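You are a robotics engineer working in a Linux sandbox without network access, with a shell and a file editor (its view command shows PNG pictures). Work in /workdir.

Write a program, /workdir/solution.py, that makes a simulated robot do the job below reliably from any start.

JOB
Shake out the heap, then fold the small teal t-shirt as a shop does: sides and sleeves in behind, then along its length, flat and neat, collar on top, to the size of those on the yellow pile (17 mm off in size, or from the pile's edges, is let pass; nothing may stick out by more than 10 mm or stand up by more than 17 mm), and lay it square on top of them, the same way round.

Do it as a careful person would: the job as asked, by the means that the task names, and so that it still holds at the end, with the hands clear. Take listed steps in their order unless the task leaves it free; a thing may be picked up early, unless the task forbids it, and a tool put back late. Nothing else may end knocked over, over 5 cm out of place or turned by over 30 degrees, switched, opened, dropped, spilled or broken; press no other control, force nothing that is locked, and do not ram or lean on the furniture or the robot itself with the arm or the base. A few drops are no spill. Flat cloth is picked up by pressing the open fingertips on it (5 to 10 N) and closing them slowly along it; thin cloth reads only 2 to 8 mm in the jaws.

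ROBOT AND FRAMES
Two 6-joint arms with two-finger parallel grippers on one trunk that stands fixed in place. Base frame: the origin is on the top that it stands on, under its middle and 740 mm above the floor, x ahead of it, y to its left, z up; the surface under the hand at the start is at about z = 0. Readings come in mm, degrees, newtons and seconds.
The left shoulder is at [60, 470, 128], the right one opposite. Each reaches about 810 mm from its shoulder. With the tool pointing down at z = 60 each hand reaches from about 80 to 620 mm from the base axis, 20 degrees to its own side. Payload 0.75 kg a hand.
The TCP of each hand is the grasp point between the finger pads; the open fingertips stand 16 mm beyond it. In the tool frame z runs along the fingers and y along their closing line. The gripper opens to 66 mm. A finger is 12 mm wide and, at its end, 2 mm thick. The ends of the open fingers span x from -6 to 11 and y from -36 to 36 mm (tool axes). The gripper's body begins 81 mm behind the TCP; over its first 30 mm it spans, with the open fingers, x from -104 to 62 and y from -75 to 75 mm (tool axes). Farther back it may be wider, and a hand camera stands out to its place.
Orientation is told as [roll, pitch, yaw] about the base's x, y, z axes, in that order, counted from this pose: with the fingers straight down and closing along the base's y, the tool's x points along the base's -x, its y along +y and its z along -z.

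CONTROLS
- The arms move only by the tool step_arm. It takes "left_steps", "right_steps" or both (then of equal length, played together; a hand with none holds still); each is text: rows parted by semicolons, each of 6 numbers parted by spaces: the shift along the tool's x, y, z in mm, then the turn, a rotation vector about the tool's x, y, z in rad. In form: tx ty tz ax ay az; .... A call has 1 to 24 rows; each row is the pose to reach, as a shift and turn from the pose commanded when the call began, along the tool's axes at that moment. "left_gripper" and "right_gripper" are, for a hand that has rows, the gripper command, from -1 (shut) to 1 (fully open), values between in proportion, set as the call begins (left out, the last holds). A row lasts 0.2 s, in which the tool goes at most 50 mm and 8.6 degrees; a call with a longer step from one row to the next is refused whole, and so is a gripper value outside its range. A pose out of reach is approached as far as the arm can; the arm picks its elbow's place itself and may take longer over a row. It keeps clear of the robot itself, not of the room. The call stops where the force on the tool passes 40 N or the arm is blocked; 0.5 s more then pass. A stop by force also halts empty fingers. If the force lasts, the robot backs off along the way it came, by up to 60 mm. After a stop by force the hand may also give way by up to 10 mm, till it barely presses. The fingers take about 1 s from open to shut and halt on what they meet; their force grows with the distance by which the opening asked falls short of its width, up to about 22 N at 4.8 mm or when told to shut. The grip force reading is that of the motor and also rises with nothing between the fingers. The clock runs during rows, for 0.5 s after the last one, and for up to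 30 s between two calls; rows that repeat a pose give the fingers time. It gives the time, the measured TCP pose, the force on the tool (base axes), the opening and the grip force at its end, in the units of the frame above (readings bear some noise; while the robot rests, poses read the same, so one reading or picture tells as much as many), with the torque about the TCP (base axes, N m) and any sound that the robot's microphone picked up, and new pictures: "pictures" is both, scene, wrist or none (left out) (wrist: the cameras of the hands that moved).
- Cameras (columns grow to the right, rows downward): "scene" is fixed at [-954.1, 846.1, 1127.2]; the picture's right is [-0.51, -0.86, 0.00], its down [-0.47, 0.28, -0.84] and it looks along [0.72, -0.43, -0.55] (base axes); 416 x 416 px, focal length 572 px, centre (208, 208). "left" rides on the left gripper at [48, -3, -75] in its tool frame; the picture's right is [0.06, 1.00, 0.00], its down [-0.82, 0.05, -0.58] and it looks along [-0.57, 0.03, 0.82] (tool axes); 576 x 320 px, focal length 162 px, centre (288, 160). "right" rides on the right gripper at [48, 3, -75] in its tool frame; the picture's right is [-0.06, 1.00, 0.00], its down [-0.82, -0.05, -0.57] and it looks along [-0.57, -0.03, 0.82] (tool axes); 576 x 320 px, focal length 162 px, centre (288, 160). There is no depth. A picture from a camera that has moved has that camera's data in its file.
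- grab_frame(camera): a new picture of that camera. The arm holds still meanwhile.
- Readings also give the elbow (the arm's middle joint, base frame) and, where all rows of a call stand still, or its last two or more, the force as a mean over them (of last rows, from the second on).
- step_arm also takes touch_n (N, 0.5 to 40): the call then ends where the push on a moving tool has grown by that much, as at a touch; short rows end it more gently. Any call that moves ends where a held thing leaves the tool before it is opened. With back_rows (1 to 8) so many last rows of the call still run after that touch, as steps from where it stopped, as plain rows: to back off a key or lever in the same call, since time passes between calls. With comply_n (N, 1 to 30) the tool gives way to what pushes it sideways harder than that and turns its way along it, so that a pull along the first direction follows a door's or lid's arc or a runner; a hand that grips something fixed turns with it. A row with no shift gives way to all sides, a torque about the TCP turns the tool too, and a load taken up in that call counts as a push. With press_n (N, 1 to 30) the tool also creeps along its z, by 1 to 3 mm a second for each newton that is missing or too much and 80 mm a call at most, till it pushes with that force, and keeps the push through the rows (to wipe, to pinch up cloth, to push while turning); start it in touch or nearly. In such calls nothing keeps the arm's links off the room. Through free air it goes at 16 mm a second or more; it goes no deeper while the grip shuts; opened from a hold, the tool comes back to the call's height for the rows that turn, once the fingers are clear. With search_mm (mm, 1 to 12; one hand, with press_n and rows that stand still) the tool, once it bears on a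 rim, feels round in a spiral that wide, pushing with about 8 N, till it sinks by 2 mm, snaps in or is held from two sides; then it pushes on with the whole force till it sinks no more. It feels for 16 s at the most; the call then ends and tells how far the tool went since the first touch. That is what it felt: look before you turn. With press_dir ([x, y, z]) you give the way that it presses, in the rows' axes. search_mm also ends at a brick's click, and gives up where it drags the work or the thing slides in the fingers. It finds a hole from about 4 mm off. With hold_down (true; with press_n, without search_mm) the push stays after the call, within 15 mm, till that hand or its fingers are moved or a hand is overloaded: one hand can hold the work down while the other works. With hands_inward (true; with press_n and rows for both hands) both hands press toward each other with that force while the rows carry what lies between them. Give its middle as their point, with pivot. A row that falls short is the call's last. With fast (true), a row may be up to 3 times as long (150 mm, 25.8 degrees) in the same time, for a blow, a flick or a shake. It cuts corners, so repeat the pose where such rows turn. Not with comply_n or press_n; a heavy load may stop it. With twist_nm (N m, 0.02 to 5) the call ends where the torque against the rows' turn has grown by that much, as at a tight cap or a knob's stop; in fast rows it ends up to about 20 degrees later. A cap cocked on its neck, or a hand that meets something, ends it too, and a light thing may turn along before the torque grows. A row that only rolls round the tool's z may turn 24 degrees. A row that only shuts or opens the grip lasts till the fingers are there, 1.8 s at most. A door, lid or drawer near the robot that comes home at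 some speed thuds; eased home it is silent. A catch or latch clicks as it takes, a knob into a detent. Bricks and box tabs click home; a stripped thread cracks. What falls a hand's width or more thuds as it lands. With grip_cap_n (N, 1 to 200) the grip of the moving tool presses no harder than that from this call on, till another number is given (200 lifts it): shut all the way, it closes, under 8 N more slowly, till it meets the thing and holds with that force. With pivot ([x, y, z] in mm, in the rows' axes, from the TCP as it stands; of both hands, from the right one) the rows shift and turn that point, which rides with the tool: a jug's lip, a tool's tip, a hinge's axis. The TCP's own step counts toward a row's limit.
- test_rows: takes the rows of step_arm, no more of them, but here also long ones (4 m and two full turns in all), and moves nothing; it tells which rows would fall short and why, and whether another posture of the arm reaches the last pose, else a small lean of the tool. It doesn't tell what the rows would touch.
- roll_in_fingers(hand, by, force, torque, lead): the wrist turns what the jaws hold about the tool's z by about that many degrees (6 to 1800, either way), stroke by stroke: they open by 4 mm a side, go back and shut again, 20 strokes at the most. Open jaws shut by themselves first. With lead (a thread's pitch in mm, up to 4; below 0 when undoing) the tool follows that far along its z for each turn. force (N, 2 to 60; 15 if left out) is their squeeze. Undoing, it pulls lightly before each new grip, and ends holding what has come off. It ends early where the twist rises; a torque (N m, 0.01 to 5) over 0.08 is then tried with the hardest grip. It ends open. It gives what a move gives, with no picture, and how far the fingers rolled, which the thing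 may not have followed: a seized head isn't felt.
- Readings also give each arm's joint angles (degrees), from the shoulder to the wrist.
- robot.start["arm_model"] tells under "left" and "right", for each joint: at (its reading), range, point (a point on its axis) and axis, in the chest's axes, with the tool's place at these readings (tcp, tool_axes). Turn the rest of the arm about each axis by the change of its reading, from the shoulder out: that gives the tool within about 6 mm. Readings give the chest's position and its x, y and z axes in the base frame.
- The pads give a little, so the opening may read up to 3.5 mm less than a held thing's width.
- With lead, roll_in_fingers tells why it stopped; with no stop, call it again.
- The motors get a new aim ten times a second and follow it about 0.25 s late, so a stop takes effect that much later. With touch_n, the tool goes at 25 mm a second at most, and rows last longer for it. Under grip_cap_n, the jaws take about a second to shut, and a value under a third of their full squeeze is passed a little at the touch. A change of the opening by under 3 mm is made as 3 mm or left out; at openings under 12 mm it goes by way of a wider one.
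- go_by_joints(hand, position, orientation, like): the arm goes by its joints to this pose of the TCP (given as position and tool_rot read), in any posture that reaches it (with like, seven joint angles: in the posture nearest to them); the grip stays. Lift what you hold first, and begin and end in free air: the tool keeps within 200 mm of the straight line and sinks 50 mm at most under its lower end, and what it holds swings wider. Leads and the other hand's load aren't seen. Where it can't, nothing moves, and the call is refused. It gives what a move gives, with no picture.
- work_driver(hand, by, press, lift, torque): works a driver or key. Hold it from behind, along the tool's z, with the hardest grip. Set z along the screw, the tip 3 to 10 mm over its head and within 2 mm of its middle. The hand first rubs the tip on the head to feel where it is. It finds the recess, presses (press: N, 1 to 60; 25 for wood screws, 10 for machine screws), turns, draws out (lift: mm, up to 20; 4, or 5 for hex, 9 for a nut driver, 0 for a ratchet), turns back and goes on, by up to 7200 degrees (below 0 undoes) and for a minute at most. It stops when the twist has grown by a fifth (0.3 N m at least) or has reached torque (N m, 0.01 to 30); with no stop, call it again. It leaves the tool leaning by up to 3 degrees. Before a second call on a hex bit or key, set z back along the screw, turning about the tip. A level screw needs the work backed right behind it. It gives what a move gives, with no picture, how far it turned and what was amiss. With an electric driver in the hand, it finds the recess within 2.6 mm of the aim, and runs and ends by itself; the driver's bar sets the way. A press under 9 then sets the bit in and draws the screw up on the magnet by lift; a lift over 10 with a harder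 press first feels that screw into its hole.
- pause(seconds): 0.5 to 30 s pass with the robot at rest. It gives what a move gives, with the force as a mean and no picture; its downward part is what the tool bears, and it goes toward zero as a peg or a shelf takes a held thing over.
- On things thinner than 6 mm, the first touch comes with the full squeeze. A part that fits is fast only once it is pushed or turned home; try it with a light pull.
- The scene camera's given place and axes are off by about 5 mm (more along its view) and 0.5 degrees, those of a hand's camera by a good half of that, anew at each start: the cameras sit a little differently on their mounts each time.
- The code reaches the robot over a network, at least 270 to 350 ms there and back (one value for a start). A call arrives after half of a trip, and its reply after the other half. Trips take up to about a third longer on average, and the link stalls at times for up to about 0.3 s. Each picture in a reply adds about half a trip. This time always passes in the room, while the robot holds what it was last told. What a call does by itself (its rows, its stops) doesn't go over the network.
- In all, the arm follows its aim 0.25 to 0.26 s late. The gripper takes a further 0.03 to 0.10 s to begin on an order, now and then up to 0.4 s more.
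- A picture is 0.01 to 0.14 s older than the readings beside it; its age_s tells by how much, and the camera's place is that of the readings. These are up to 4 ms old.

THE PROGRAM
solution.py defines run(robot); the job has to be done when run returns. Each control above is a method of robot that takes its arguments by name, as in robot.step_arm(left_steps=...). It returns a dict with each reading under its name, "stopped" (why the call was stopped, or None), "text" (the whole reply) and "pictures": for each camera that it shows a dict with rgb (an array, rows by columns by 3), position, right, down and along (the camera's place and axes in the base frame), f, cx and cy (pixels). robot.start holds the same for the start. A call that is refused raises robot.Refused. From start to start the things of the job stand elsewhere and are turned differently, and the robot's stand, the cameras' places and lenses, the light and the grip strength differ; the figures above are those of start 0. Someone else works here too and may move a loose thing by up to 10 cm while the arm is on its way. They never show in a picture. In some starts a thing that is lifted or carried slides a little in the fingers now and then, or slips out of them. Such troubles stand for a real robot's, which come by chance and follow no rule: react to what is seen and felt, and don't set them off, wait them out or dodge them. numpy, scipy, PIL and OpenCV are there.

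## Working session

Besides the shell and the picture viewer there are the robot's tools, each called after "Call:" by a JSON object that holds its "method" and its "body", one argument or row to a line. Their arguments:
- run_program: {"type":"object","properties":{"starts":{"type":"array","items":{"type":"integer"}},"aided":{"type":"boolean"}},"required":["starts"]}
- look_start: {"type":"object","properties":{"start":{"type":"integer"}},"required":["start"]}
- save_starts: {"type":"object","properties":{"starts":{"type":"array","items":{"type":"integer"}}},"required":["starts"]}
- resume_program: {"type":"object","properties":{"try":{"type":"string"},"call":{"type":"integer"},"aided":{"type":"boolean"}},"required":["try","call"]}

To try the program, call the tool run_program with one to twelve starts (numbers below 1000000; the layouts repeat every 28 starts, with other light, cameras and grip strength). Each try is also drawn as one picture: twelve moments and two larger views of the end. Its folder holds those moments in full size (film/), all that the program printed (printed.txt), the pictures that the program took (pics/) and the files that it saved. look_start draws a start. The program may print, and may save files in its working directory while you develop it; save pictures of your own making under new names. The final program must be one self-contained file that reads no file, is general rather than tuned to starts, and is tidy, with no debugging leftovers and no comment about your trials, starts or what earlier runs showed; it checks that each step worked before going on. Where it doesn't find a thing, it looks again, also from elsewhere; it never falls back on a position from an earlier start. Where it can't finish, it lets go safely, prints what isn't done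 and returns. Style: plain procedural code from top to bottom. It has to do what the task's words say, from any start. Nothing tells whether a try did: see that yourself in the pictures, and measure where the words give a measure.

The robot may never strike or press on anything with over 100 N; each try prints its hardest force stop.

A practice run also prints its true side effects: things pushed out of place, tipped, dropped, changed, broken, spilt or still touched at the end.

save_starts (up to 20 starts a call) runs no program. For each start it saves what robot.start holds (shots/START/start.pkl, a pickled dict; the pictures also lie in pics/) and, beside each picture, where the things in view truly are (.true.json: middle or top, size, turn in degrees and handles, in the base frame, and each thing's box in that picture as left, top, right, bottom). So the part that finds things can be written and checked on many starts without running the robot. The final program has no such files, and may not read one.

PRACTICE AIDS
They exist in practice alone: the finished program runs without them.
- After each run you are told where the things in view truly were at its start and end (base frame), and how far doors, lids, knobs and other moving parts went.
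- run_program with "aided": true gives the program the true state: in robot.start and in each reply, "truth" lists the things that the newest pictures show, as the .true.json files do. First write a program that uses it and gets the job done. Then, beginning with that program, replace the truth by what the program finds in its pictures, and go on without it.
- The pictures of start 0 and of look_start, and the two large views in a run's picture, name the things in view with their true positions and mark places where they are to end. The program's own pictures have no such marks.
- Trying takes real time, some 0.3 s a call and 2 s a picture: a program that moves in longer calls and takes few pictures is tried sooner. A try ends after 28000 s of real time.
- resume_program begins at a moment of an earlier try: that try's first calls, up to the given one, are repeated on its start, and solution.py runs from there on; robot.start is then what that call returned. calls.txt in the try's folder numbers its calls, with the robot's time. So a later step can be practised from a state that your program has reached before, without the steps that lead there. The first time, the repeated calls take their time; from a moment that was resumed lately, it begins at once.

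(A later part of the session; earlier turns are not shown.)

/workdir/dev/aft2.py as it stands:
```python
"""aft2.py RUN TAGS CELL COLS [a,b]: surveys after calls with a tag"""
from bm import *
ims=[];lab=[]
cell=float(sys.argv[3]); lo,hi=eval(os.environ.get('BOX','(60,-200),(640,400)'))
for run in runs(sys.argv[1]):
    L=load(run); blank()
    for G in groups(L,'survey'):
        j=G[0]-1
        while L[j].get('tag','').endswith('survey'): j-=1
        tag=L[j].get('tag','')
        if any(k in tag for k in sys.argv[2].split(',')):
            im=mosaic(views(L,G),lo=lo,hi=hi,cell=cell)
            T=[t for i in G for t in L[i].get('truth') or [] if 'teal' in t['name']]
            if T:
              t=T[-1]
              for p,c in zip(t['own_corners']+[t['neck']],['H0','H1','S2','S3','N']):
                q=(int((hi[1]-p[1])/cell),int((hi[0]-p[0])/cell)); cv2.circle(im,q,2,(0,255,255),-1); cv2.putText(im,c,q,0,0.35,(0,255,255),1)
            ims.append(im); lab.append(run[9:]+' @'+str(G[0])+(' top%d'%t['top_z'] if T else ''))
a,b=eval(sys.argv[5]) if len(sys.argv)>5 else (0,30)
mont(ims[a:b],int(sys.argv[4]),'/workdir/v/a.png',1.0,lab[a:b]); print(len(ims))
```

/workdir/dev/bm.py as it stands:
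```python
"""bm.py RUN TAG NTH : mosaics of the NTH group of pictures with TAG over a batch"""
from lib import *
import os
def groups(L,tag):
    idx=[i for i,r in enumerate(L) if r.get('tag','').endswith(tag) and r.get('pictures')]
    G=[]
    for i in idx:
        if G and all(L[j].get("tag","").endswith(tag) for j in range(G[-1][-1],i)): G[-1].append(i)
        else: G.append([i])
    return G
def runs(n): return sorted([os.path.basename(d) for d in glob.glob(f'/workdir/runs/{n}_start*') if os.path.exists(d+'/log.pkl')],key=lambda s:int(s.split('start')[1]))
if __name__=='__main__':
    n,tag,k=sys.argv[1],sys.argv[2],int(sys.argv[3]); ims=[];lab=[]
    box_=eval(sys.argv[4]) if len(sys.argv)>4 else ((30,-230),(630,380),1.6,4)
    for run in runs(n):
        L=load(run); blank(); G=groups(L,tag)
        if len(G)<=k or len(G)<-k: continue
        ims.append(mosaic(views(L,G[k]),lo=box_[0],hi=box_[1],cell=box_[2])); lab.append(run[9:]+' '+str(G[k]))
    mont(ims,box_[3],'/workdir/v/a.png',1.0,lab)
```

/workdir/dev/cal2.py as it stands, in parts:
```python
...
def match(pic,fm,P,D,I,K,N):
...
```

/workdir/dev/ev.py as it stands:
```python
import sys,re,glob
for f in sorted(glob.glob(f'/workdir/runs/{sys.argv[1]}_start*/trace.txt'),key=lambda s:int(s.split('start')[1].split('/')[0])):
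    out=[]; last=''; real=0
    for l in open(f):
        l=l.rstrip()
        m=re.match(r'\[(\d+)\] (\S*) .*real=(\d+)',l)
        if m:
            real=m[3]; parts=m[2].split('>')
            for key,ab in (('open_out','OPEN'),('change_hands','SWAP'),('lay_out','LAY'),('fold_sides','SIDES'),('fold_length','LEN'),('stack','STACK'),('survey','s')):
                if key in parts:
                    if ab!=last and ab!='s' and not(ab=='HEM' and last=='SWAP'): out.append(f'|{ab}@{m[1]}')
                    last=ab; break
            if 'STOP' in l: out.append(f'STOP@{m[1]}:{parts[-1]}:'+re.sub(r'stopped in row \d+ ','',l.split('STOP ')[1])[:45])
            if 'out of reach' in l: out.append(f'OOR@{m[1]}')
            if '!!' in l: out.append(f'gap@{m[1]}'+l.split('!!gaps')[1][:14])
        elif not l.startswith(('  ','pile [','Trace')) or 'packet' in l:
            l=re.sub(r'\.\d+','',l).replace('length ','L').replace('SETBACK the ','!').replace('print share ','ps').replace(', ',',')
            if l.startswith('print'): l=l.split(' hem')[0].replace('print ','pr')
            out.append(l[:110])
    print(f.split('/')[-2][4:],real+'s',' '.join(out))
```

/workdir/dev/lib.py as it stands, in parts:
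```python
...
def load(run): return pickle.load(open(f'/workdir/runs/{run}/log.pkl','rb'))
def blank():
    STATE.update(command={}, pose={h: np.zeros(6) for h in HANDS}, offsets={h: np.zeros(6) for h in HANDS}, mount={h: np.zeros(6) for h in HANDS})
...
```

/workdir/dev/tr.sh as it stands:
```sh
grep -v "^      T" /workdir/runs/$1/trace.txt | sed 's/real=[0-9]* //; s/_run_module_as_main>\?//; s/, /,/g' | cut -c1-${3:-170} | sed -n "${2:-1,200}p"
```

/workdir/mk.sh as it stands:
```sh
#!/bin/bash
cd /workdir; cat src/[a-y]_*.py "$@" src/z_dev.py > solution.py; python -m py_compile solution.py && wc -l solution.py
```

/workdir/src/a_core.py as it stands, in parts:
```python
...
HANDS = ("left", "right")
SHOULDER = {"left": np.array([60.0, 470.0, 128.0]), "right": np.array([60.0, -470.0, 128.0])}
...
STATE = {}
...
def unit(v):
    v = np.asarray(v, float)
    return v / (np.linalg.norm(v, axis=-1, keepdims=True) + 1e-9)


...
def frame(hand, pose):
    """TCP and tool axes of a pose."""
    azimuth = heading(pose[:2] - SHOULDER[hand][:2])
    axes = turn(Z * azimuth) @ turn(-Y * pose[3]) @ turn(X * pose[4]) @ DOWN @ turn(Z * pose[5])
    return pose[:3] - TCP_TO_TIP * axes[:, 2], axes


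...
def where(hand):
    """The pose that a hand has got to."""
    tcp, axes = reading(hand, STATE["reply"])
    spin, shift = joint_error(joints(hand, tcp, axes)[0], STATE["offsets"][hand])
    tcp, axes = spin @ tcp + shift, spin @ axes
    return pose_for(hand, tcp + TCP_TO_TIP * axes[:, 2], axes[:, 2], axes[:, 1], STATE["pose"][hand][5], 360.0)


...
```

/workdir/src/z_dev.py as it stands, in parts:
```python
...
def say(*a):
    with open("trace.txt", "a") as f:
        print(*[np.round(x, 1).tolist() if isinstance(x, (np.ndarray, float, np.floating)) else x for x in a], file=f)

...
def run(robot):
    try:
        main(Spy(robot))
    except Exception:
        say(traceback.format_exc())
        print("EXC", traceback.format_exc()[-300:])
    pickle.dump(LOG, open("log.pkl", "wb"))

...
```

Call:
{"method": "run_program", "body": {
  "starts": [112,113,114,115,116,117,118,119,120,121,122,123],
  "aided": true
}}

```text
start 112: the program ran to its end; ended at 352 s after 133 calls; force stops 0; side effects: child shirt is still touched; picture: runs/020_start112/film.png
truly, at the start (base frame, mm): small teal t-shirt middle [190.0, 198.0, 37.0], its own corners (two of the hem, then the upper outer ends) [[197.0, 131.0, 1.0], [188.0, 189.0, 2.0], [297.0, 232.0, 1.0], [116.0, 143.0, 1.0]], the middle of its top edge [213.0, 241.0, 7.0], 18% lying open; folded yellow t-shirt middle [185.0, -220.0, 39.0], turned -89.0 degrees; folded yellow t-shirt middle [183.0, -217.0, 18.0], turned -92.0 degrees; right ironing board middle [182.0, -217.0, 4.0], turned -91.0 degrees; washing basket middle [416.0, 529.0, 45.0], turned -178.0 degrees
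truly, at the end (base frame, mm): small teal t-shirt middle [281.0, 97.0, 32.0], its own corners (two of the hem, then the upper outer ends) [[180.0, 243.0, 148.0], [277.0, 225.0, 2.0], [352.0, -25.0, 1.0], [312.0, 25.0, 20.0]], the middle of its top edge [423.0, 51.0, 2.0], 35% lying open; folded yellow t-shirt middle [185.0, -220.0, 39.0], turned -89.0 degrees; folded yellow t-shirt middle [183.0, -217.0, 18.0], turned -92.0 degrees; right ironing board middle [182.0, -217.0, 4.0], turned -91.0 degrees; washing basket middle [416.0, 529.0, 45.0], turned -178.0 degrees
EXC options):
           ~~~~^^^^^^^^^^^^^^^^^^^
  File "solution.py", line 228, in move
    reply = STATE["reply"] = STATE["robot"].step_arm(**arguments)
                             ~~~~~~~~~~~~~~~~~~~~~~~^^^^^^^^^^^^^
  File "solution.py", line 1259, in call
    raise KeyError("cap")
KeyError: 'cap'

start 113: the program ran to its end; ended at 365 s after 141 calls; force stops 0; side effects: none; picture: runs/020_start113/film.png
truly, at the start (base frame, mm): small teal t-shirt middle [140.0, 148.0, 37.0], its own corners (two of the hem, then the upper outer ends) [[147.0, 81.0, 1.0], [138.0, 139.0, 2.0], [247.0, 182.0, 1.0], [66.0, 93.0, 1.0]], the middle of its top edge [163.0, 191.0, 7.0], 18% lying open; washing basket middle [345.0, 474.0, 45.0], turned 177.0 degrees; folded yellow t-shirt middle [99.0, -222.0, 39.0], turned -83.0 degrees; folded yellow t-shirt middle [99.0, -215.0, 18.0], turned -86.0 degrees; right ironing board middle [96.0, -220.0, 4.0], turned -84.0 degrees
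truly, at the end (base frame, mm): small teal t-shirt middle [445.0, 71.0, 12.0], its own corners (two of the hem, then the upper outer ends) [[539.0, -80.0, 4.0], [478.0, -76.0, 8.0], [497.0, 223.0, 3.0], [281.0, 83.0, 1.0]], the middle of its top edge [361.0, 201.0, 2.0], 49% lying open; washing basket middle [345.0, 474.0, 45.0], turned 177.0 degrees
EXC options):
           ~~~~^^^^^^^^^^^^^^^^^^^
  File "solution.py", line 228, in move
    reply = STATE["reply"] = STATE["robot"].step_arm(**arguments)
                             ~~~~~~~~~~~~~~~~~~~~~~~^^^^^^^^^^^^^
  File "solution.py", line 1259, in call
    raise KeyError("cap")
KeyError: 'cap'

start 114: the program ran to its end; ended at 357 s after 136 calls; force stops 0; side effects: child shirt is still touched; picture: runs/020_start114/film.png
truly, at the start (base frame, mm): small teal t-shirt middle [170.0, 182.0, 37.0], its own corners (two of the hem, then the upper outer ends) [[163.0, 249.0, 1.0], [172.0, 191.0, 2.0], [63.0, 148.0, 1.0], [244.0, 237.0, 1.0]], the middle of its top edge [147.0, 139.0, 7.0], 18% lying open; washing basket middle [337.0, 509.0, 45.0], turned -174.0 degrees; folded yellow t-shirt middle [96.0, -226.0, 39.0], turned -107.0 degrees; folded yellow t-shirt middle [94.0, -221.0, 18.0], turned -110.0 degrees; right ironing board middle [94.0, -222.0, 4.0], turned -109.0 degrees
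truly, at the end (base frame, mm): small teal t-shirt middle [306.0, 120.0, 34.0], its own corners (two of the hem, then the upper outer ends) [[289.0, 92.0, 2.0], [470.0, -52.0, 2.0], [405.0, 40.0, 1.0], [165.0, 270.0, 177.0]], the middle of its top edge [271.0, 224.0, 4.0], 36% lying open; folded yellow t-shirt middle [96.0, -226.0, 39.0], turned -107.0 degrees; washing basket middle [337.0, 509.0, 45.0], turned -174.0 degrees; folded yellow t-shirt middle [94.0, -221.0, 18.0], turned -110.0 degrees; right ironing board middle [94.0, -222.0, 4.0], turned -109.0 degrees
EXC options):
           ~~~~^^^^^^^^^^^^^^^^^^^
  File "solution.py", line 228, in move
    reply = STATE["reply"] = STATE["robot"].step_arm(**arguments)
                             ~~~~~~~~~~~~~~~~~~~~~~~^^^^^^^^^^^^^
  File "solution.py", line 1259, in call
    raise KeyError("cap")
KeyError: 'cap'

start 115: the program ran to its end; ended at 344 s after 125 calls; force stops 2, the hardest at 60 N; side effects: none; picture: runs/020_start115/film.png
truly, at the start (base frame, mm): small teal t-shirt middle [220.0, 182.0, 37.0], its own corners (two of the hem, then the upper outer ends) [[213.0, 249.0, 1.0], [222.0, 191.0, 2.0], [113.0, 148.0, 1.0], [294.0, 237.0, 1.0]], the middle of its top edge [197.0, 139.0, 7.0], 18% lying open; washing basket middle [337.0, 538.0, 45.0], turned 177.0 degrees; folded yellow t-shirt middle [199.0, -222.0, 39.0], turned -94.0 degrees; folded yellow t-shirt middle [197.0, -223.0, 18.0], turned -96.0 degrees; right ironing board middle [196.0, -219.0, 4.0], turned -95.0 degrees
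truly, at the end (base frame, mm): small teal t-shirt middle [337.0, 110.0, 6.0], its own corners (two of the hem, then the upper outer ends) [[521.0, -74.0, 2.0], [565.0, 180.0, 2.0], [293.0, 273.0, 1.0], [219.0, -43.0, 1.0]], the middle of its top edge [151.0, 164.0, 3.0], 87% lying open; folded yellow t-shirt middle [199.0, -222.0, 39.0], turned -94.0 degrees; folded yellow t-shirt middle [197.0, -223.0, 18.0], turned -96.0 degrees; right ironing board middle [196.0, -219.0, 4.0], turned -95.0 degrees; washing basket middle [337.0, 538.0, 45.0], turned 177.0 degrees
EXC options):
           ~~~~^^^^^^^^^^^^^^^^^^^
  File "solution.py", line 228, in move
    reply = STATE["reply"] = STATE["robot"].step_arm(**arguments)
                             ~~~~~~~~~~~~~~~~~~~~~~~^^^^^^^^^^^^^
  File "solution.py", line 1259, in call
    raise KeyError("cap")
KeyError: 'cap'

start 116: the program ran to its end; ended at 349 s after 123 calls; force stops 0; side effects: child shirt is still touched; picture: runs/020_start116/film.png
truly, at the start (base frame, mm): small teal t-shirt middle [220.0, 182.0, 37.0], its own corners (two of the hem, then the upper outer ends) [[213.0, 249.0, 1.0], [222.0, 191.0, 2.0], [113.0, 148.0, 1.0], [294.0, 237.0, 1.0]], the middle of its top edge [197.0, 139.0, 7.0], 18% lying open; washing basket middle [327.0, 503.0, 45.0], turned -173.0 degrees; folded yellow t-shirt middle [180.0, -235.0, 39.0], turned -95.0 degrees; folded yellow t-shirt middle [179.0, -236.0, 18.0], turned -98.0 degrees; right ironing board middle [178.0, -231.0, 4.0], turned -97.0 degrees
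truly, at the end (base frame, mm): small teal t-shirt middle [255.0, 140.0, 37.0], its own corners (two of the hem, then the upper outer ends) [[407.0, -73.0, 12.0], [298.0, 70.0, 1.0], [166.0, 281.0, 1.0], [322.0, 179.0, 1.0]], the middle of its top edge [177.0, 264.0, 120.0], 29% lying open; folded yellow t-shirt middle [180.0, -235.0, 39.0], turned -95.0 degrees; folded yellow t-shirt middle [179.0, -236.0, 18.0], turned -98.0 degrees; washing basket middle [327.0, 503.0, 45.0], turned -173.0 degrees; right ironing board middle [178.0, -231.0, 4.0], turned -97.0 degrees
EXC options):
           ~~~~^^^^^^^^^^^^^^^^^^^
  File "solution.py", line 228, in move
    reply = STATE["reply"] = STATE["robot"].step_arm(**arguments)
                             ~~~~~~~~~~~~~~~~~~~~~~~^^^^^^^^^^^^^
  File "solution.py", line 1259, in call
    raise KeyError("cap")
KeyError: 'cap'

start 117: the program ran to its end; ended at 367 s after 140 calls; force stops 0; side effects: none; picture: runs/020_start117/film.png
truly, at the start (base frame, mm): small teal t-shirt middle [190.0, 148.0, 37.0], its own corners (two of the hem, then the upper outer ends) [[197.0, 81.0, 1.0], [188.0, 139.0, 2.0], [297.0, 182.0, 1.0], [116.0, 93.0, 1.0]], the middle of its top edge [213.0, 191.0, 7.0], 18% lying open; washing basket middle [344.0, 456.0, 45.0], turned 180.0 degrees; folded yellow t-shirt middle [169.0, -223.0, 39.0], turned -99.0 degrees; folded yellow t-shirt middle [168.0, -225.0, 18.0], turned -101.0 degrees; right ironing board middle [167.0, -219.0, 4.0], turned -100.0 degrees
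truly, at the end (base frame, mm): small teal t-shirt middle [342.0, 78.0, 3.0], its own corners (two of the hem, then the upper outer ends) [[610.0, 154.0, 2.0], [505.0, -149.0, 5.0], [153.0, -79.0, 10.0], [315.0, 340.0, 12.0]], the middle of its top edge [158.0, 141.0, 2.0], 98% lying open; folded yellow t-shirt middle [169.0, -223.0, 39.0], turned -99.0 degrees; folded yellow t-shirt middle [168.0, -225.0, 18.0], turned -101.0 degrees; right ironing board middle [167.0, -219.0, 4.0], turned -100.0 degrees; washing basket middle [344.0, 456.0, 45.0], turned 180.0 degrees
EXC options):
           ~~~~^^^^^^^^^^^^^^^^^^^
  File "solution.py", line 228, in move
    reply = STATE["reply"] = STATE["robot"].step_arm(**arguments)
                             ~~~~~~~~~~~~~~~~~~~~~~~^^^^^^^^^^^^^
  File "solution.py", line 1259, in call
    raise KeyError("cap")
KeyError: 'cap'

start 118: the program ran to its end; ended at 370 s after 137 calls; force stops 0; side effects: none; picture: runs/020_start118/film.png
truly, at the start (base frame, mm): small teal t-shirt middle [220.0, 182.0, 37.0], its own corners (two of the hem, then the upper outer ends) [[213.0, 249.0, 1.0], [222.0, 191.0, 2.0], [113.0, 148.0, 1.0], [294.0, 237.0, 1.0]], the middle of its top edge [197.0, 139.0, 7.0], 18% lying open; washing basket middle [405.0, 506.0, 45.0], turned -165.0 degrees; folded yellow t-shirt middle [173.0, -224.0, 39.0], turned -109.0 degrees; folded yellow t-shirt middle [172.0, -218.0, 18.0], turned -111.0 degrees; right ironing board middle [172.0, -220.0, 4.0], turned -110.0 degrees
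truly, at the end (base frame, mm): small teal t-shirt middle [312.0, 104.0, 15.0], its own corners (two of the hem, then the upper outer ends) [[152.0, -23.0, 12.0], [448.0, 9.0, 13.0], [483.0, 245.0, 2.0], [137.0, 73.0, 11.0]], the middle of its top edge [314.0, 144.0, 8.0], 45% lying open; folded yellow t-shirt middle [173.0, -224.0, 39.0], turned -109.0 degrees; folded yellow t-shirt middle [172.0, -218.0, 18.0], turned -111.0 degrees; right ironing board middle [172.0, -220.0, 4.0], turned -110.0 degrees; washing basket middle [405.0, 506.0, 45.0], turned -165.0 degrees
EXC options):
           ~~~~^^^^^^^^^^^^^^^^^^^
  File "solution.py", line 228, in move
    reply = STATE["reply"] = STATE["robot"].step_arm(**arguments)
                             ~~~~~~~~~~~~~~~~~~~~~~~^^^^^^^^^^^^^
  File "solution.py", line 1259, in call
    raise KeyError("cap")
KeyError: 'cap'

start 119: the program ran to its end; ended at 368 s after 138 calls; force stops 0; side effects: none; picture: runs/020_start119/film.png
truly, at the start (base frame, mm): small teal t-shirt middle [220.0, 182.0, 37.0], its own corners (two of the hem, then the upper outer ends) [[213.0, 249.0, 1.0], [222.0, 191.0, 2.0], [113.0, 148.0, 1.0], [294.0, 237.0, 1.0]], the middle of its top edge [197.0, 139.0, 7.0], 18% lying open; washing basket middle [349.0, 539.0, 45.0], turned 179.0 degrees; folded yellow t-shirt middle [151.0, -231.0, 39.0], turned -84.0 degrees; folded yellow t-shirt middle [151.0, -225.0, 18.0], turned -87.0 degrees; right ironing board middle [147.0, -228.0, 4.0], turned -85.0 degrees
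truly, at the end (base frame, mm): small teal t-shirt middle [318.0, 106.0, 5.0], its own corners (two of the hem, then the upper outer ends) [[569.0, 198.0, 11.0], [499.0, -67.0, 6.0], [163.0, -98.0, 9.0], [253.0, 269.0, 5.0]], the middle of its top edge [124.0, 145.0, 2.0], 93% lying open; washing basket middle [349.0, 539.0, 45.0], turned 179.0 degrees
EXC options):
           ~~~~^^^^^^^^^^^^^^^^^^^
  File "solution.py", line 228, in move
    reply = STATE["reply"] = STATE["robot"].step_arm(**arguments)
                             ~~~~~~~~~~~~~~~~~~~~~~~^^^^^^^^^^^^^
  File "solution.py", line 1259, in call
    raise KeyError("cap")
KeyError: 'cap'

start 120: the program ran to its end; ended at 364 s after 138 calls; force stops 0; side effects: none; picture: runs/020_start120/film.png
truly, at the start (base frame, mm): small teal t-shirt middle [140.0, 148.0, 37.0], its own corners (two of the hem, then the upper outer ends) [[147.0, 81.0, 1.0], [138.0, 139.0, 2.0], [247.0, 182.0, 1.0], [66.0, 93.0, 1.0]], the middle of its top edge [163.0, 191.0, 7.0], 18% lying open; washing basket middle [325.0, 495.0, 45.0], turned 179.0 degrees; folded yellow t-shirt middle [151.0, -251.0, 39.0], turned -109.0 degrees; folded yellow t-shirt middle [149.0, -245.0, 18.0], turned -112.0 degrees; right ironing board middle [150.0, -247.0, 4.0], turned -110.0 degrees
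truly, at the end (base frame, mm): small teal t-shirt middle [316.0, 110.0, 6.0], its own corners (two of the hem, then the upper outer ends) [[561.0, 192.0, 7.0], [507.0, -75.0, 15.0], [181.0, -82.0, 1.0], [281.0, 297.0, 1.0]], the middle of its top edge [127.0, 152.0, 2.0], 92% lying open; washing basket middle [325.0, 495.0, 45.0], turned 179.0 degrees
EXC options):
           ~~~~^^^^^^^^^^^^^^^^^^^
  File "solution.py", line 228, in move
    reply = STATE["reply"] = STATE["robot"].step_arm(**arguments)
                             ~~~~~~~~~~~~~~~~~~~~~~~^^^^^^^^^^^^^
  File "solution.py", line 1259, in call
    raise KeyError("cap")
KeyError: 'cap'

start 121: the program ran to its end; ended at 352 s after 124 calls; force stops 0; side effects: none; picture: runs/020_start121/film.png
truly, at the start (base frame, mm): small teal t-shirt middle [140.0, 148.0, 37.0], its own corners (two of the hem, then the upper outer ends) [[147.0, 81.0, 1.0], [138.0, 139.0, 2.0], [247.0, 182.0, 1.0], [66.0, 93.0, 1.0]], the middle of its top edge [163.0, 191.0, 7.0], 18% lying open; folded yellow t-shirt middle [128.0, -250.0, 39.0], turned -99.0 degrees; folded yellow t-shirt middle [126.0, -251.0, 18.0], turned -102.0 degrees; right ironing board middle [126.0, -246.0, 4.0], turned -100.0 degrees
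truly, at the end (base frame, mm): small teal t-shirt middle [324.0, 110.0, 14.0], its own corners (two of the hem, then the upper outer ends) [[167.0, -25.0, 2.0], [455.0, 18.0, 4.0], [501.0, 168.0, 1.0], [198.0, 38.0, 1.0]], the middle of its top edge [325.0, 176.0, 9.0], 42% lying open; folded yellow t-shirt middle [128.0, -250.0, 39.0], turned -99.0 degrees; folded yellow t-shirt middle [126.0, -251.0, 18.0], turned -102.0 degrees; right ironing board middle [126.0, -246.0, 4.0], turned -100.0 degrees
EXC options):
           ~~~~^^^^^^^^^^^^^^^^^^^
  File "solution.py", line 228, in move
    reply = STATE["reply"] = STATE["robot"].step_arm(**arguments)
                             ~~~~~~~~~~~~~~~~~~~~~~~^^^^^^^^^^^^^
  File "solution.py", line 1259, in call
    raise KeyError("cap")
KeyError: 'cap'

start 122: the program ran to its end; ended at 353 s after 124 calls; force stops 0; side effects: none; picture: runs/020_start122/film.png
truly, at the start (base frame, mm): small teal t-shirt middle [170.0, 132.0, 37.0], its own corners (two of the hem, then the upper outer ends) [[163.0, 199.0, 1.0], [172.0, 141.0, 2.0], [63.0, 98.0, 1.0], [244.0, 187.0, 1.0]], the middle of its top edge [147.0, 89.0, 7.0], 18% lying open; washing basket middle [363.0, 459.0, 45.0], turned -166.0 degrees; folded yellow t-shirt middle [130.0, -244.0, 39.0], turned -95.0 degrees; folded yellow t-shirt middle [129.0, -245.0, 18.0], turned -97.0 degrees; right ironing board middle [128.0, -241.0, 4.0], turned -96.0 degrees
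truly, at the end (base frame, mm): small teal t-shirt middle [333.0, 97.0, 4.0], its own corners (two of the hem, then the upper outer ends) [[578.0, 223.0, 13.0], [538.0, -65.0, 11.0], [216.0, -44.0, 36.0], [245.0, 341.0, 8.0]], the middle of its top edge [136.0, 109.0, 2.0], 95% lying open; washing basket middle [363.0, 459.0, 45.0], turned -166.0 degrees
EXC options):
           ~~~~^^^^^^^^^^^^^^^^^^^
  File "solution.py", line 228, in move
    reply = STATE["reply"] = STATE["robot"].step_arm(**arguments)
                             ~~~~~~~~~~~~~~~~~~~~~~~^^^^^^^^^^^^^
  File "solution.py", line 1259, in call
    raise KeyError("cap")
KeyError: 'cap'

start 123: the program ran to its end; ended at 360 s after 126 calls; force stops 0; side effects: none; picture: runs/020_start123/film.png
truly, at the start (base frame, mm): small teal t-shirt middle [170.0, 132.0, 37.0], its own corners (two of the hem, then the upper outer ends) [[163.0, 199.0, 1.0], [172.0, 141.0, 2.0], [63.0, 98.0, 1.0], [244.0, 187.0, 1.0]], the middle of its top edge [147.0, 89.0, 7.0], 18% lying open; washing basket middle [340.0, 458.0, 45.0], turned 158.0 degrees; folded yellow t-shirt middle [152.0, -234.0, 39.0], turned -103.0 degrees; folded yellow t-shirt middle [150.0, -233.0, 18.0], turned -105.0 degrees; right ironing board middle [150.0, -230.0, 4.0], turned -104.0 degrees
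truly, at the end (base frame, mm): small teal t-shirt middle [337.0, 71.0, 4.0], its own corners (two of the hem, then the upper outer ends) [[608.0, 137.0, 3.0], [494.0, -151.0, 13.0], [150.0, -72.0, 17.0], [329.0, 273.0, 1.0]], the middle of its top edge [156.0, 137.0, 2.0], 95% lying open; folded yellow t-shirt middle [152.0, -234.0, 39.0], turned -103.0 degrees; folded yellow t-shirt middle [150.0, -233.0, 18.0], turned -105.0 degrees; right ironing board middle [150.0, -230.0, 4.0], turned -104.0 degrees; washing basket middle [340.0, 458.0, 45.0], turned 158.0 degrees
EXC options):
           ~~~~^^^^^^^^^^^^^^^^^^^
  File "solution.py", line 228, in move
    reply = STATE["reply"] = STATE["robot"].step_arm(**arguments)
                             ~~~~~~~~~~~~~~~~~~~~~~~^^^^^^^^^^^^^
  File "solution.py", line 1259, in call
    raise KeyError("cap")
KeyError: 'cap'
```

```bash
cd /workdir; python - <<'E'
s=open('src/z_dev.py').read()
s=s.replace('''    except Exception:
''','''    except KeyError as e:
        say("CAP" if "cap" in str(e) else traceback.format_exc())
    except Exception:
''')
open('src/z_dev.py','w').write(s)
open('dev/ev.py','w').write('''import sys,re,glob
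for f in sorted(glob.glob(f'/workdir/runs/{sys.argv[1]}_start*/trace.txt'),key=lambda s:int(s.split('start')[1].split('/')[0])):
    out=[]; last=''; real=0
    for l in open(f):
        l=l.rstrip()
        m=re.match(r'\\[(\\d+)\\] (\\S*) t=(\\d+).*real=(\\d+)',l)
        if m:
            real=m[4]; parts=m[2].split('>')
            for key,ab in (('open_out','OPEN'),('change_hands','SWAP'),('lay_by_hem','HEM'),('lay_by_shoulders','SH'),('fold_sides','SIDES'),('fold_length','LEN'),('stack','STACK'),('survey','s')):
                if key in parts:
                    if ab!=last and ab!='s' and not(ab=='HEM' and last=='SWAP'): out.append(f'|{ab}@{m[1]}/{m[3]}s')
                    last=ab; break
            if 'STOP' in l: out.append(f'STOP@{m[1]}:{parts[-1]}:'+re.sub(r'stopped in row \\d+ ','',l.split('STOP ')[1])[:45])
            if 'out of reach' in l: out.append(f'OOR@{m[1]}')
            if '!!' in l: out.append(f'gap@{m[1]}'+l.split('!!gaps')[1][:14])
        elif not l.startswith(('  ','pile [','Trace','shoulders','room','hem','KeyE','CAP')) or 'packet' in l:
            l=re.sub(r'\\.\\d+','',l).replace('length ','L').replace('SETBACK the ','!').replace('print share ','ps').replace(', ',',')
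            if l.startswith('ready?'):
                l=l.split('astray')[1]
                if abs(eval(l.split(' err')[0])[0])>60: continue
            out.append(l[:110])
    print(f.split('/')[-2][9:],real+'s',' '.join(out))
''')
E
python dev/ev.py 020
```

```text
112 2165s |OPEN@11/43s L377 L391 L497 L471 |OPEN@82/219s L498 L493 |OPEN@123/327s 
113 1945s |OPEN@11/42s gap@12 374 9 318 gap@13 387 7 318 gap@14 387 7 318 !fingers caught no cloth |OPEN@23/69s gap@25 390 7 317 gap@26 390 7 317 L487 L509 !fingers caught no cloth |OPEN@63/166s L465 L441 |SH@104/269s !fingers caught no cloth |SH@117/305s !fingers caught no cloth |SH@130/340s !fingers caught no cloth 
114 2241s |OPEN@11/42s L442 L426 L317 L299 L389 |HEM@97/258s ps0 |HEM@113/301s !fingers caught no cloth |OPEN@126/331s gap@128 556 -1 314 gap@129 556 -1 314 
115 1677s |OPEN@12/48s L492 !fingers caught no cloth |OPEN@39/114s STOP@41:pinch:(left hand): the force on the tool passed its STOP@43:pinch:(left hand): the force on the tool passed its L502 L483 |SH@81/221s |HEM@96/264s ps0  [-13,27,6] err 30 at [102,243] print 8008 |HEM@112/310s ps2 
116 1831s |OPEN@11/42s L481 L480 |SH@52/148s  [4,-9,-0] err -0 at [437,97] print 7852 |HEM@67/193s ps26 |SWAP@76/215s |HEM@98/282s !cloth slipped from a hand |OPEN@113/323s 
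117 2173s |OPEN@11/41s gap@13 355 5 319 gap@14 355 5 319 L361 L332 L477 L426 L482 |HEM@97/247s ps0  [-14,-20,11] err 31 at [102,-243] print 0 |SH@113/290s  [6,6,0] err 4 at [102,-243] print 0 |SH@128/335s 
118 2035s |OPEN@12/47s L484 L515 |SH@53/151s !fingers caught no cloth OOR@60 |OPEN@67/192s L429 L494 L448 |HEM@123/334s ps29 |SWAP@132/357s 
119 2065s |OPEN@11/42s L481 L460 |OPEN@52/144s L464 L508 |HEM@93/247s ps0 |HEM@109/290s ps0 |HEM@125/334s ps0 
120 2083s |OPEN@11/43s gap@13 398 6 313 gap@14 398 7 313 L491 L496 |OPEN@52/143s L511 L500 |HEM@93/245s ps0 |HEM@109/288s ps0 |HEM@125/331s ps0 
121 1599s |OPEN@11/42s gap@13 400 6 319 gap@14 400 7 318 L443 L517 |SH@52/152s  [9,-10,1] err -1 at [437,85] print 7928 |HEM@67/196s !fingers caught no cloth  [12,-11,1] err 179 at [437,158] print 2300 |SH@80/230s  [-1,-4,0] err -7 at [437,-97] print 8124 |HEM@95/273s ps0  [-13,20,7] err 24 at [102,-243] print 8124 |HEM@111/318s ps6 |SWAP@120/340s 
122 1737s |OPEN@11/43s L493 L497 |SH@52/151s gap@61 136 2 50 gap@62 137 1 49  [-1,-6,1] err 0 at [437,97] print 7900 |HEM@67/196s ps27 |SWAP@76/219s |HEM@98/286s !fingers caught no cloth STOP@105:put_down:(left hand): the held thing left the tool; th |HEM@111/319s ps0 
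123 1831s |OPEN@11/43s L510 L469 gap@46 192 -25 59 gap@47 194 -25 58 |SH@52/148s  [-1,-5,-1] err 3 at [437,97] print 7800 |HEM@67/192s ps28 |SWAP@76/215s  [-19,-8,11] err 36 at [102,-243] print 0 |HEM@98/282s ps0  [-31,1,9] err 29 at [102,-243] print 36 |SH@114/327s 
```

```bash
cd /workdir; dev/tr.sh 020_start113 "14,24" 150 | sed 's/spread>//'; grep -n "^\[10[4-9]\]\|^\[11[0-2]\]" runs/020_start113/trace.txt | sed 's/real=[0-9]* //; s/, /,/g; s/.*spread>//' | cut -c1-170;  grep "^\[5[3-9]\]\|^\[6[0-2]\]" runs/020_start118/trace.txt | sed 's/real=[0-9]* //; s/, /,/g; s/.*spread>//' | cut -c1-190; grep "^\[6[7-9]\]\|^\[7[0-3]\]" runs/020_start121/trace.txt | sed 's/real=[0-9]* //; s/, /,/g; s/.*spread>//' | cut -c1-170
```

```text
shoulders [119.8,218.5,-73.9] 29.5
shoulders [66.5,145.0,77.5] 32.900001525878906
[11] open_out>pinch_end>pinch t=42.8 l:[59,88,130,6,7,-43] F[0,-1,2] o47.9 g0 r:[330,-301,277,-1,-1,0] F[5,4,4] o47.9 g0 
[12] open_out>pinch_end>pinch t=44.6 l:[59,88,29,6,7,-43] F[0,-1,3] o47.9 g0 !!gaps 374 9 318 
[13] open_out>pinch_end>pinch t=46.1 l:[56,85,7,7,7,-43] F[0,2,17] o48.5 g2 !!gaps 387 7 318 
[14] open_out>pinch_end>pinch t=47.5 l:[56,86,7,7,7,-43] F[1,-1,8] o47.9 g0 !!gaps 387 7 318 
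[15] open_out>pinch_end>pinch t=49.8 l:[69,100,8,7,7,-43] F[-1,-5,10] o0.0 g1 
SETBACK the fingers caught no cloth
[16] put_down t=52.0 l:[69,100,8,7,7,-43] F[-2,-7,9] o29.7 g0 
[17] put_down t=55.7 l:[328,403,279,0,0,0] F[-4,1,-4] o30.0 g0 
[18] put_down t=57.0 r:[330,-301,277,0,0,0] F[2,0,-2] o30.0 g0 
lay_better>lay_by_shoulders>pinch t=269.6 l:[559,287,132,4,-4,-236] F[-9,3,-2] o36.0 g0 r:[336,158,125,44,-22,18] F[-3,-9,0] o35.6 g0 
lay_better>lay_by_shoulders>pinch t=271.1 l:[578,289,126,4,-4,133] F[-9,4,-2] o36.0 g0 r:[344,167,118,46,-23,15] F[-3,-12,0] o35.6 g0 
lay_better>lay_by_shoulders>pinch t=273.0 l:[580,289,31,4,-4,133] F[1,-2,4] o36.0 g0 r:[346,167,20,40,-22,16] F[-2,-8,1] o35.6 g0 
lay_better>lay_by_shoulders>pinch t=274.4 l:[578,289,5,5,-4,133] F[2,0,13] o36.3 g2 r:[345,170,13,41,-23,17] F[-2,-1,10] o35.0 g0 
lay_better>lay_by_shoulders>pinch t=275.9 l:[578,289,5,5,-4,133] F[2,-2,10] o36.3 g0 r:[345,170,13,41,-23,17] F[-4,-13,10] o35.0 g0 
lay_better>lay_by_shoulders>pinch t=278.0 l:[587,284,3,4,-4,133] F[-11,5,6] o0.0 g25 r:[350,164,13,42,-22,16] F[-2,-5,9] o0.0 g26 
put_down t=279.4 l:[589,273,4,6,-4,133] F[2,0,6] o29.4 g0 
put_down t=285.1 l:[335,398,276,0,0,0] F[5,-2,2] o30.0 g0 
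put_down t=286.2 r:[362,159,14,42,-23,17] F[-1,-4,11] o29.7 g0 
lay_better>lay_by_shoulders>pinch t=151.7 l:[428,274,128,5,-1,100] F[-5,2,-1] o36.0 g0 r:[255,79,118,15,-9,16] F[-4,-11,-2] o35.8 g0 
lay_better>lay_by_shoulders>pinch t=153.6 l:[432,274,31,6,-1,101] F[1,0,3] o36.0 g0 r:[258,77,19,6,-10,18] F[-4,-12,-1] o35.8 g0 
lay_better>lay_by_shoulders>pinch t=155.2 l:[434,273,4,6,-1,101] F[-1,0,12] o36.5 g2 r:[258,80,6,6,-10,17] F[-5,-16,8] o35.0 g0 
lay_better>lay_by_shoulders>pinch t=156.7 l:[434,273,4,6,-1,101] F[-1,1,9] o36.2 g1 r:[258,81,6,6,-10,17] F[-4,-12,9] o35.0 g0 
lay_better>lay_by_shoulders>pinch t=158.8 l:[447,263,4,6,-1,101] F[-5,3,10] o2.2 g29 r:[263,81,6,7,-9,18] F[1,11,9] o0.0 g22 
put_down t=160.3 r:[276,75,8,7,-9,18] F[2,6,10] o29.8 g0 
put_down t=163.9 r:[332,-299,278,0,-1,0] F[4,2,1] o30.0 g0 
put_down t=168.0 l:[328,100,173,0,1,178] F[1,-1,2] o2.2 g29  left hand out of reach,approached as far as the arm can: row 16 (row 16: joint 6 at its end (1 is at the shoulder); short by 12.0
put_down t=169.8 l:[328,100,171,0,1,178] F[0,0,2] o30.0 g0 
put_down t=171.4 l:[328,98,312,11,1,177] F[0,1,-2] o30.0 g0 
lay_better>lay_by_hem>pinch t=196.5 l:[596,124,126,34,-37,46] F[-11,3,-1] o35.5 g0 r:[514,-133,125,10,9,-33] F[-9,-6,-3] o36.0 g0 
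lay_better>lay_by_hem>pinch t=198.4 l:[599,123,29,29,-38,49] F[-7,3,2] o35.5 g0 r:[514,-134,27,4,9,-35] F[-3,-2,2] o36.0 g0 
lay_better>lay_by_hem>pinch t=199.8 l:[601,122,7,27,-38,50] F[-11,3,6] o35.8 g0 r:[515,-132,4,4,9,-35] F[0,-1,6] o36.0 g0 
lay_better>lay_by_hem>pinch t=201.2 l:[603,121,7,27,-38,50] F[-11,6,8] o35.8 g1 r:[515,-132,4,4,9,-35] F[0,-1,10] o35.5 g0 
lay_better>lay_by_hem>pinch t=203.3 l:[588,119,7,28,-38,50] F[2,1,10] o2.0 g33 r:[513,-137,2,5,9,-35] F[12,2,9] o0.0 g26 
put_down t=204.8 r:[501,-131,4,4,9,-34] F[-4,-4,11] o29.2 g0 
put_down t=207.9 r:[334,-295,272,0,0,0] F[5,3,3] o30.0 g0 
```

```bash
cd /workdir/dev; BOX="(40,-200),(660,400)" python aft2.py 020 "lay_by_hem" 2.0 5
```

```text
21
```

View /workdir/v/a.png

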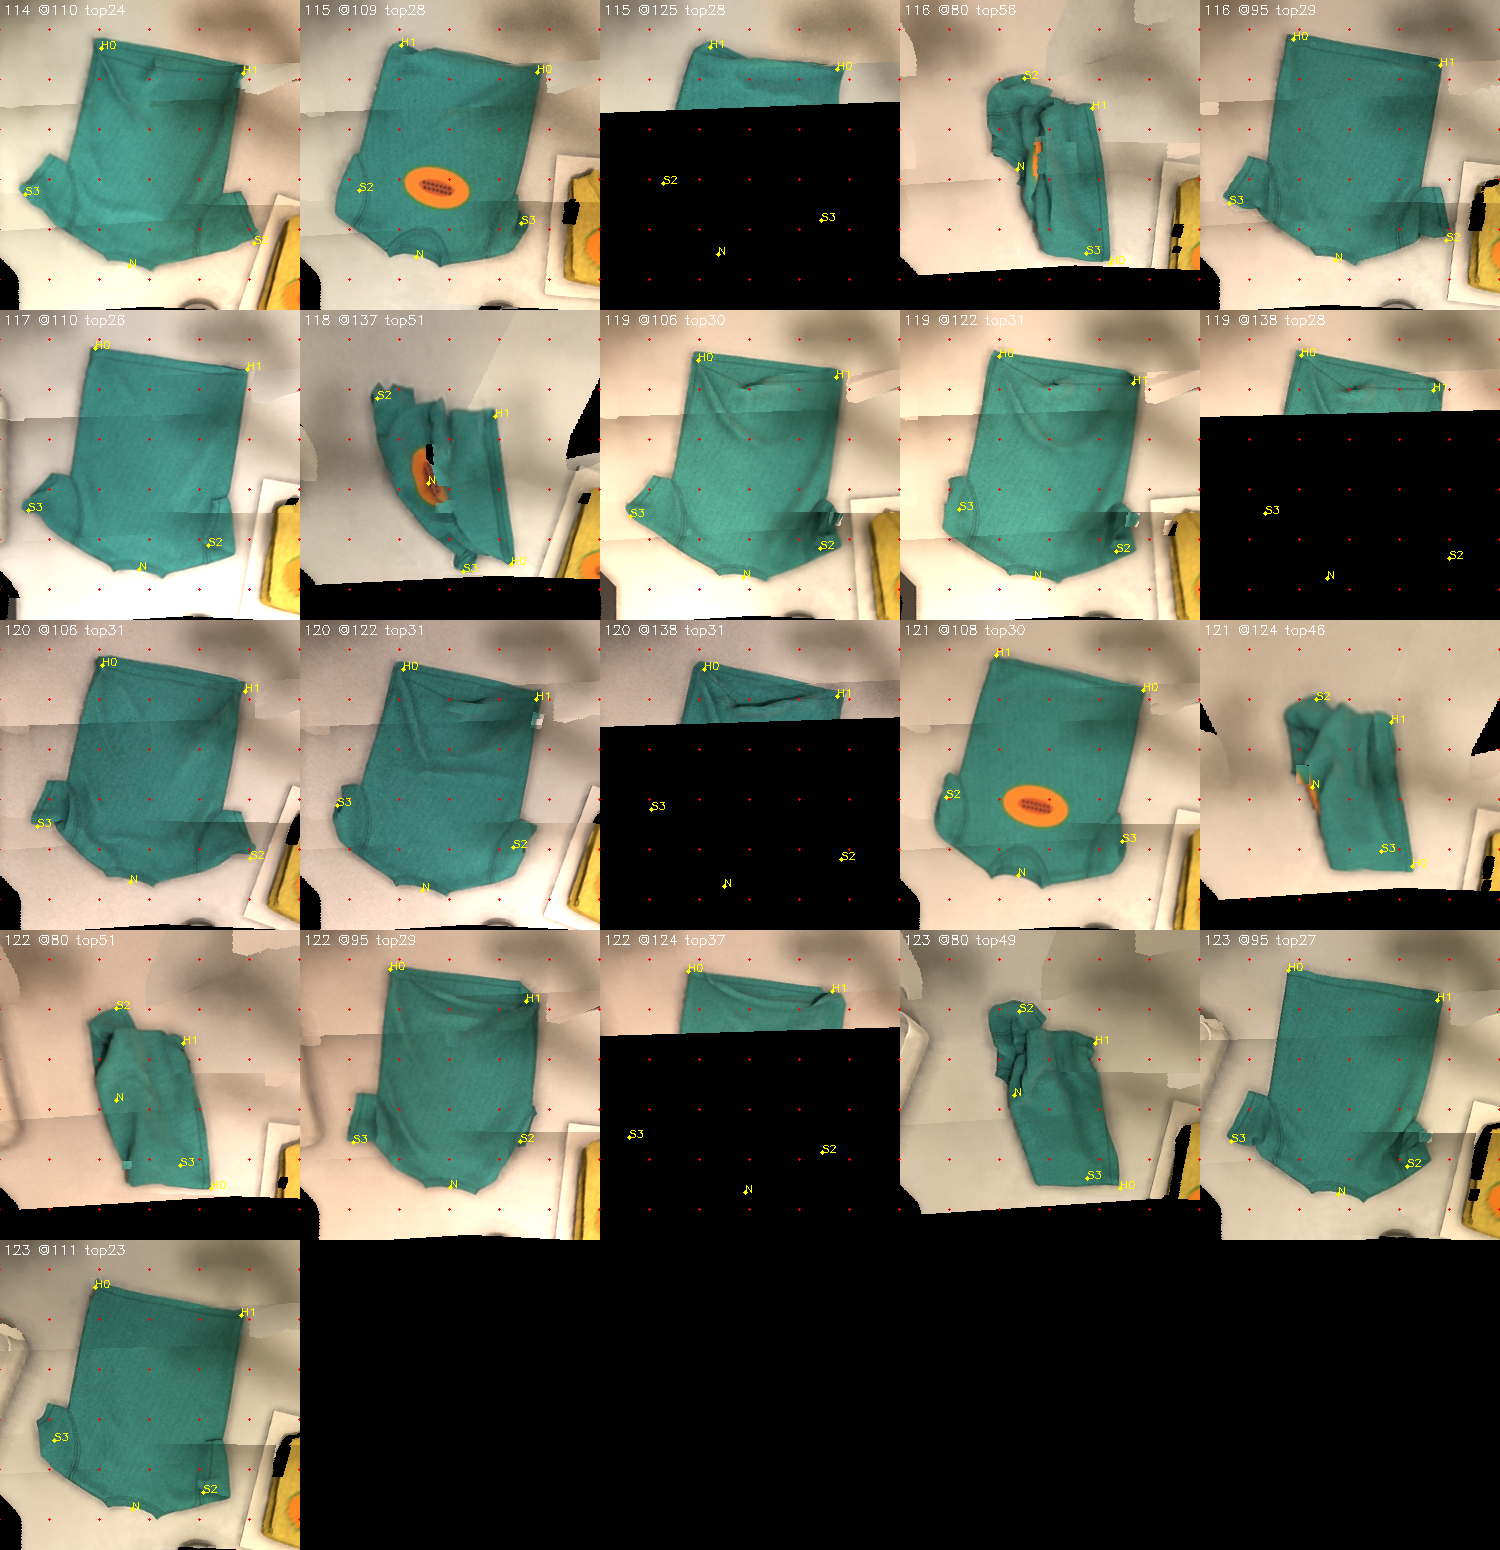

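```bash
cd /workdir/dev; cat > pinches.py <<'E'
from bm import *
rows=[]
for n in sys.argv[1].split(','):
  for run in runs(n):
    L=load(run); blank()
    for i,r in enumerate(L):
        a=r.get('args',{})
        if 'press_n' in a and -1 in (a.get('left_gripper'),a.get('right_gripper')) and 'left_position' in r:
            STATE['offsets']=r['offsets']
            for h in HANDS:
                if h+'_steps' not in a: continue
                STATE['reply']=L[i-1]; p0=where(h); STATE['reply']=r; p1=where(h)
                ax=frame(h,p0)[1]; s=ax@np.array(a[h+'_steps'].split(';')[-1].split()[:3],float)
                d=unit(s[:2]); rad=p0[:2]-SHOULDER[h][:2]
                cl=ax[:,1]*np.sign(ax[:2,1]@d)
                rows.append((n,run[9:],i,h[0],r['tag'].split('>')[-2][:12],np.linalg.norm(rad),abs(unit(rad)[0]*d[1]-unit(rad)[1]*d[0]),np.linalg.norm(s[:2]),(p1-p0)[:2]@d,np.degrees(np.arcsin(cl[2])),p0[2],p1[2],s[2],L[i-1][h+'_contact_force'][2],r[h+'_contact_force'][2],r[h+'_opening'],bool(r['stopped'])))
for n in sys.argv[1].split(','):
    R=[r for r in rows if r[0]==n]; print(n,len(R),'fails',sum(r[15]<0.6 for r in R))
    for lo,hi in ((0,.4),(.4,.8),(.8,1.1)):
      for rl,rh in ((0,480),(480,900)):
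        Q=[r for r in R if lo<=r[6]<hi and rl<=r[5]<rh]
        if Q: print('  tang',lo,'r',rl,len(Q),'fails',sum(r[15]<0.6 for r in Q),'lag %.0f+-%.0f'%(np.mean([r[7]-r[8] for r in Q]),np.std([r[7]-r[8] for r in Q])),'z1 %.1f'%np.mean([r[11] for r in Q]),'F0 %.0f F1 %.0f'%(np.mean([r[13] for r in Q]),np.mean([r[14] for r in Q])))
for r in rows:
    if r[15]<0.6 or r[16] or len(sys.argv)>2: print(*r[:5],'r%.0f t%.1f cmd%.0f act%.0f cant%.0f z%.0f>%.0f dz%.0f F%.0f>%.0f o%.1f'%r[5:16],'STOP'*r[16])
E
python pinches.py 019,020
```

```text
019 292 fails 21
  tang 0 r 0 11 fails 0 lag 3+-6 z1 5.3 F0 11 F1 9
  tang 0 r 480 34 fails 3 lag 4+-2 z1 6.9 F0 8 F1 9
  tang 0.4 r 0 13 fails 1 lag 4+-3 z1 2.5 F0 8 F1 9
  tang 0.4 r 480 98 fails 6 lag 5+-2 z1 6.1 F0 7 F1 9
  tang 0.8 r 0 13 fails 0 lag 5+-2 z1 4.7 F0 8 F1 9
  tang 0.8 r 480 123 fails 11 lag 9+-5 z1 5.7 F0 10 F1 9
020 142 fails 12
  tang 0 r 0 8 fails 0 lag 3+-1 z1 4.3 F0 9 F1 10
  tang 0 r 480 28 fails 0 lag 3+-2 z1 4.8 F0 10 F1 9
  tang 0.4 r 0 11 fails 1 lag 6+-6 z1 5.4 F0 8 F1 8
  tang 0.4 r 480 40 fails 6 lag 6+-2 z1 6.9 F0 9 F1 9
  tang 0.8 r 0 22 fails 0 lag 4+-1 z1 5.1 F0 8 F1 9
  tang 0.8 r 480 33 fails 5 lag 8+-3 z1 5.7 F0 10 F1 9
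019 100 275 l stack r312 t0.7 cmd22 act11 cant21 z11>3 dz-7 F8>0 o0.0 STOP
019 100 275 r stack r529 t1.0 cmd22 act20 cant19 z13>6 dz-6 F7>0 o0.0 STOP
019 101 59 r lay_out r608 t0.8 cmd18 act8 cant7 z13>11 dz-1 F10>9 o0.0 
019 101 312 r lay_out r561 t0.0 cmd18 act19 cant6 z5>6 dz-2 F8>10 o0.0 
019 105 30 l pinch_end r651 t0.6 cmd23 act20 cant-0 z6>6 dz0 F4>9 o0.0 
019 105 42 l pinch_end r220 t0.2 cmd24 act3 cant6 z6>4 dz-4 F6>-0 o4.4 STOP
019 105 57 l pinch_end r600 t0.1 cmd24 act22 cant-1 z19>16 dz1 F10>10 o0.0 
019 105 84 l pinch_end r566 t0.3 cmd24 act20 cant6 z11>12 dz-2 F13>9 o0.0 
019 105 137 l pinch_end r734 t0.9 cmd24 act20 cant-5 z18>14 dz-2 F7>7 o0.0 
019 105 149 l pinch_end r739 t0.9 cmd24 act17 cant-5 z17>12 dz-2 F6>7 o0.0 
019 105 161 l pinch_end r489 t1.0 cmd25 act0 cant-0 z16>14 dz-1 F10>10 o0.0 
019 105 176 l pinch_end r505 t0.9 cmd24 act25 cant0 z34>24 dz-1 F2>2 o0.0 
019 105 188 l pinch_end r485 t0.9 cmd23 act19 cant-3 z46>47 dz-1 F9>10 o0.0 
019 107 260 l pinch_end r640 t0.4 cmd24 act20 cant-1 z11>11 dz1 F7>9 o0.0 
019 108 34 l pinch_end r614 t0.6 cmd23 act20 cant-0 z-13>-13 dz-0 F6>9 o0.0 
019 108 48 l pinch_end r623 t0.5 cmd23 act19 cant0 z-14>-14 dz1 F6>7 o0.0 
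019 108 96 l pinch_end r658 t0.6 cmd23 act17 cant0 z-15>-17 dz2 F4>7 o0.0 
019 108 123 l pinch_end r593 t0.6 cmd23 act23 cant5 z5>-15 dz-2 F3>3 o0.0 
019 108 182 l pinch_end r531 t0.9 cmd24 act-3 cant6 z-10>-13 dz-3 F13>8 o0.0 
019 108 196 l pinch_end r524 t1.0 cmd24 act-8 cant6 z-10>-13 dz-3 F14>8 o0.0 
019 108 210 l pinch_end r519 t1.0 cmd24 act-8 cant6 z-9>-13 dz-3 F13>10 o0.0 
019 110 311 l lay_out r489 t0.4 cmd18 act6 cant6 z2>2 dz-2 F11>4 o2.2 STOP
019 110 311 r lay_out r556 t0.9 cmd18 act-2 cant7 z6>6 dz-2 F9>1 o14.8 STOP
019 111 371 r lay_out r575 t0.9 cmd18 act9 cant7 z6>5 dz-2 F9>9 o0.0 
020 113 15 l pinch_end r384 t0.7 cmd24 act19 cant1 z7>8 dz0 F8>10 o0.0 
020 113 54 r pinch_end r669 t0.9 cmd24 act19 cant5 z13>15 dz-1 F10>10 o0.0 
020 113 109 l lay_by_shoul r549 t0.7 cmd18 act8 cant6 z5>3 dz0 F10>6 o0.0 
020 113 109 r lay_by_shoul r701 t0.9 cmd18 act7 cant5 z13>13 dz0 F10>9 o0.0 
020 113 122 l lay_by_shoul r550 t0.7 cmd18 act7 cant6 z5>3 dz0 F11>7 o0.0 
020 113 122 r lay_by_shoul r710 t0.9 cmd18 act13 cant1 z13>13 dz1 F10>10 o0.0 
020 113 135 l lay_by_shoul r554 t0.7 cmd18 act7 cant6 z5>3 dz0 F8>6 o0.0 
020 114 117 r lay_by_hem r619 t0.8 cmd18 act10 cant5 z10>10 dz-1 F10>9 o0.0 
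020 115 31 l pinch_end r633 t0.4 cmd24 act20 cant-0 z9>9 dz-0 F9>10 o0.0 
020 115 43 l pinch_end r190 t0.5 cmd24 act-2 cant6 z5>4 dz1 F21>0 o40.2 STOP
020 118 57 r lay_by_shoul r585 t0.9 cmd18 act4 cant7 z6>6 dz1 F9>9 o0.0 
020 121 71 r lay_by_hem r567 t0.9 cmd18 act-0 cant5 z4>2 dz0 F10>9 o0.0 
020 122 102 r lay_by_hem r623 t0.7 cmd18 act13 cant5 z7>7 dz1 F7>7 o0.0 
```

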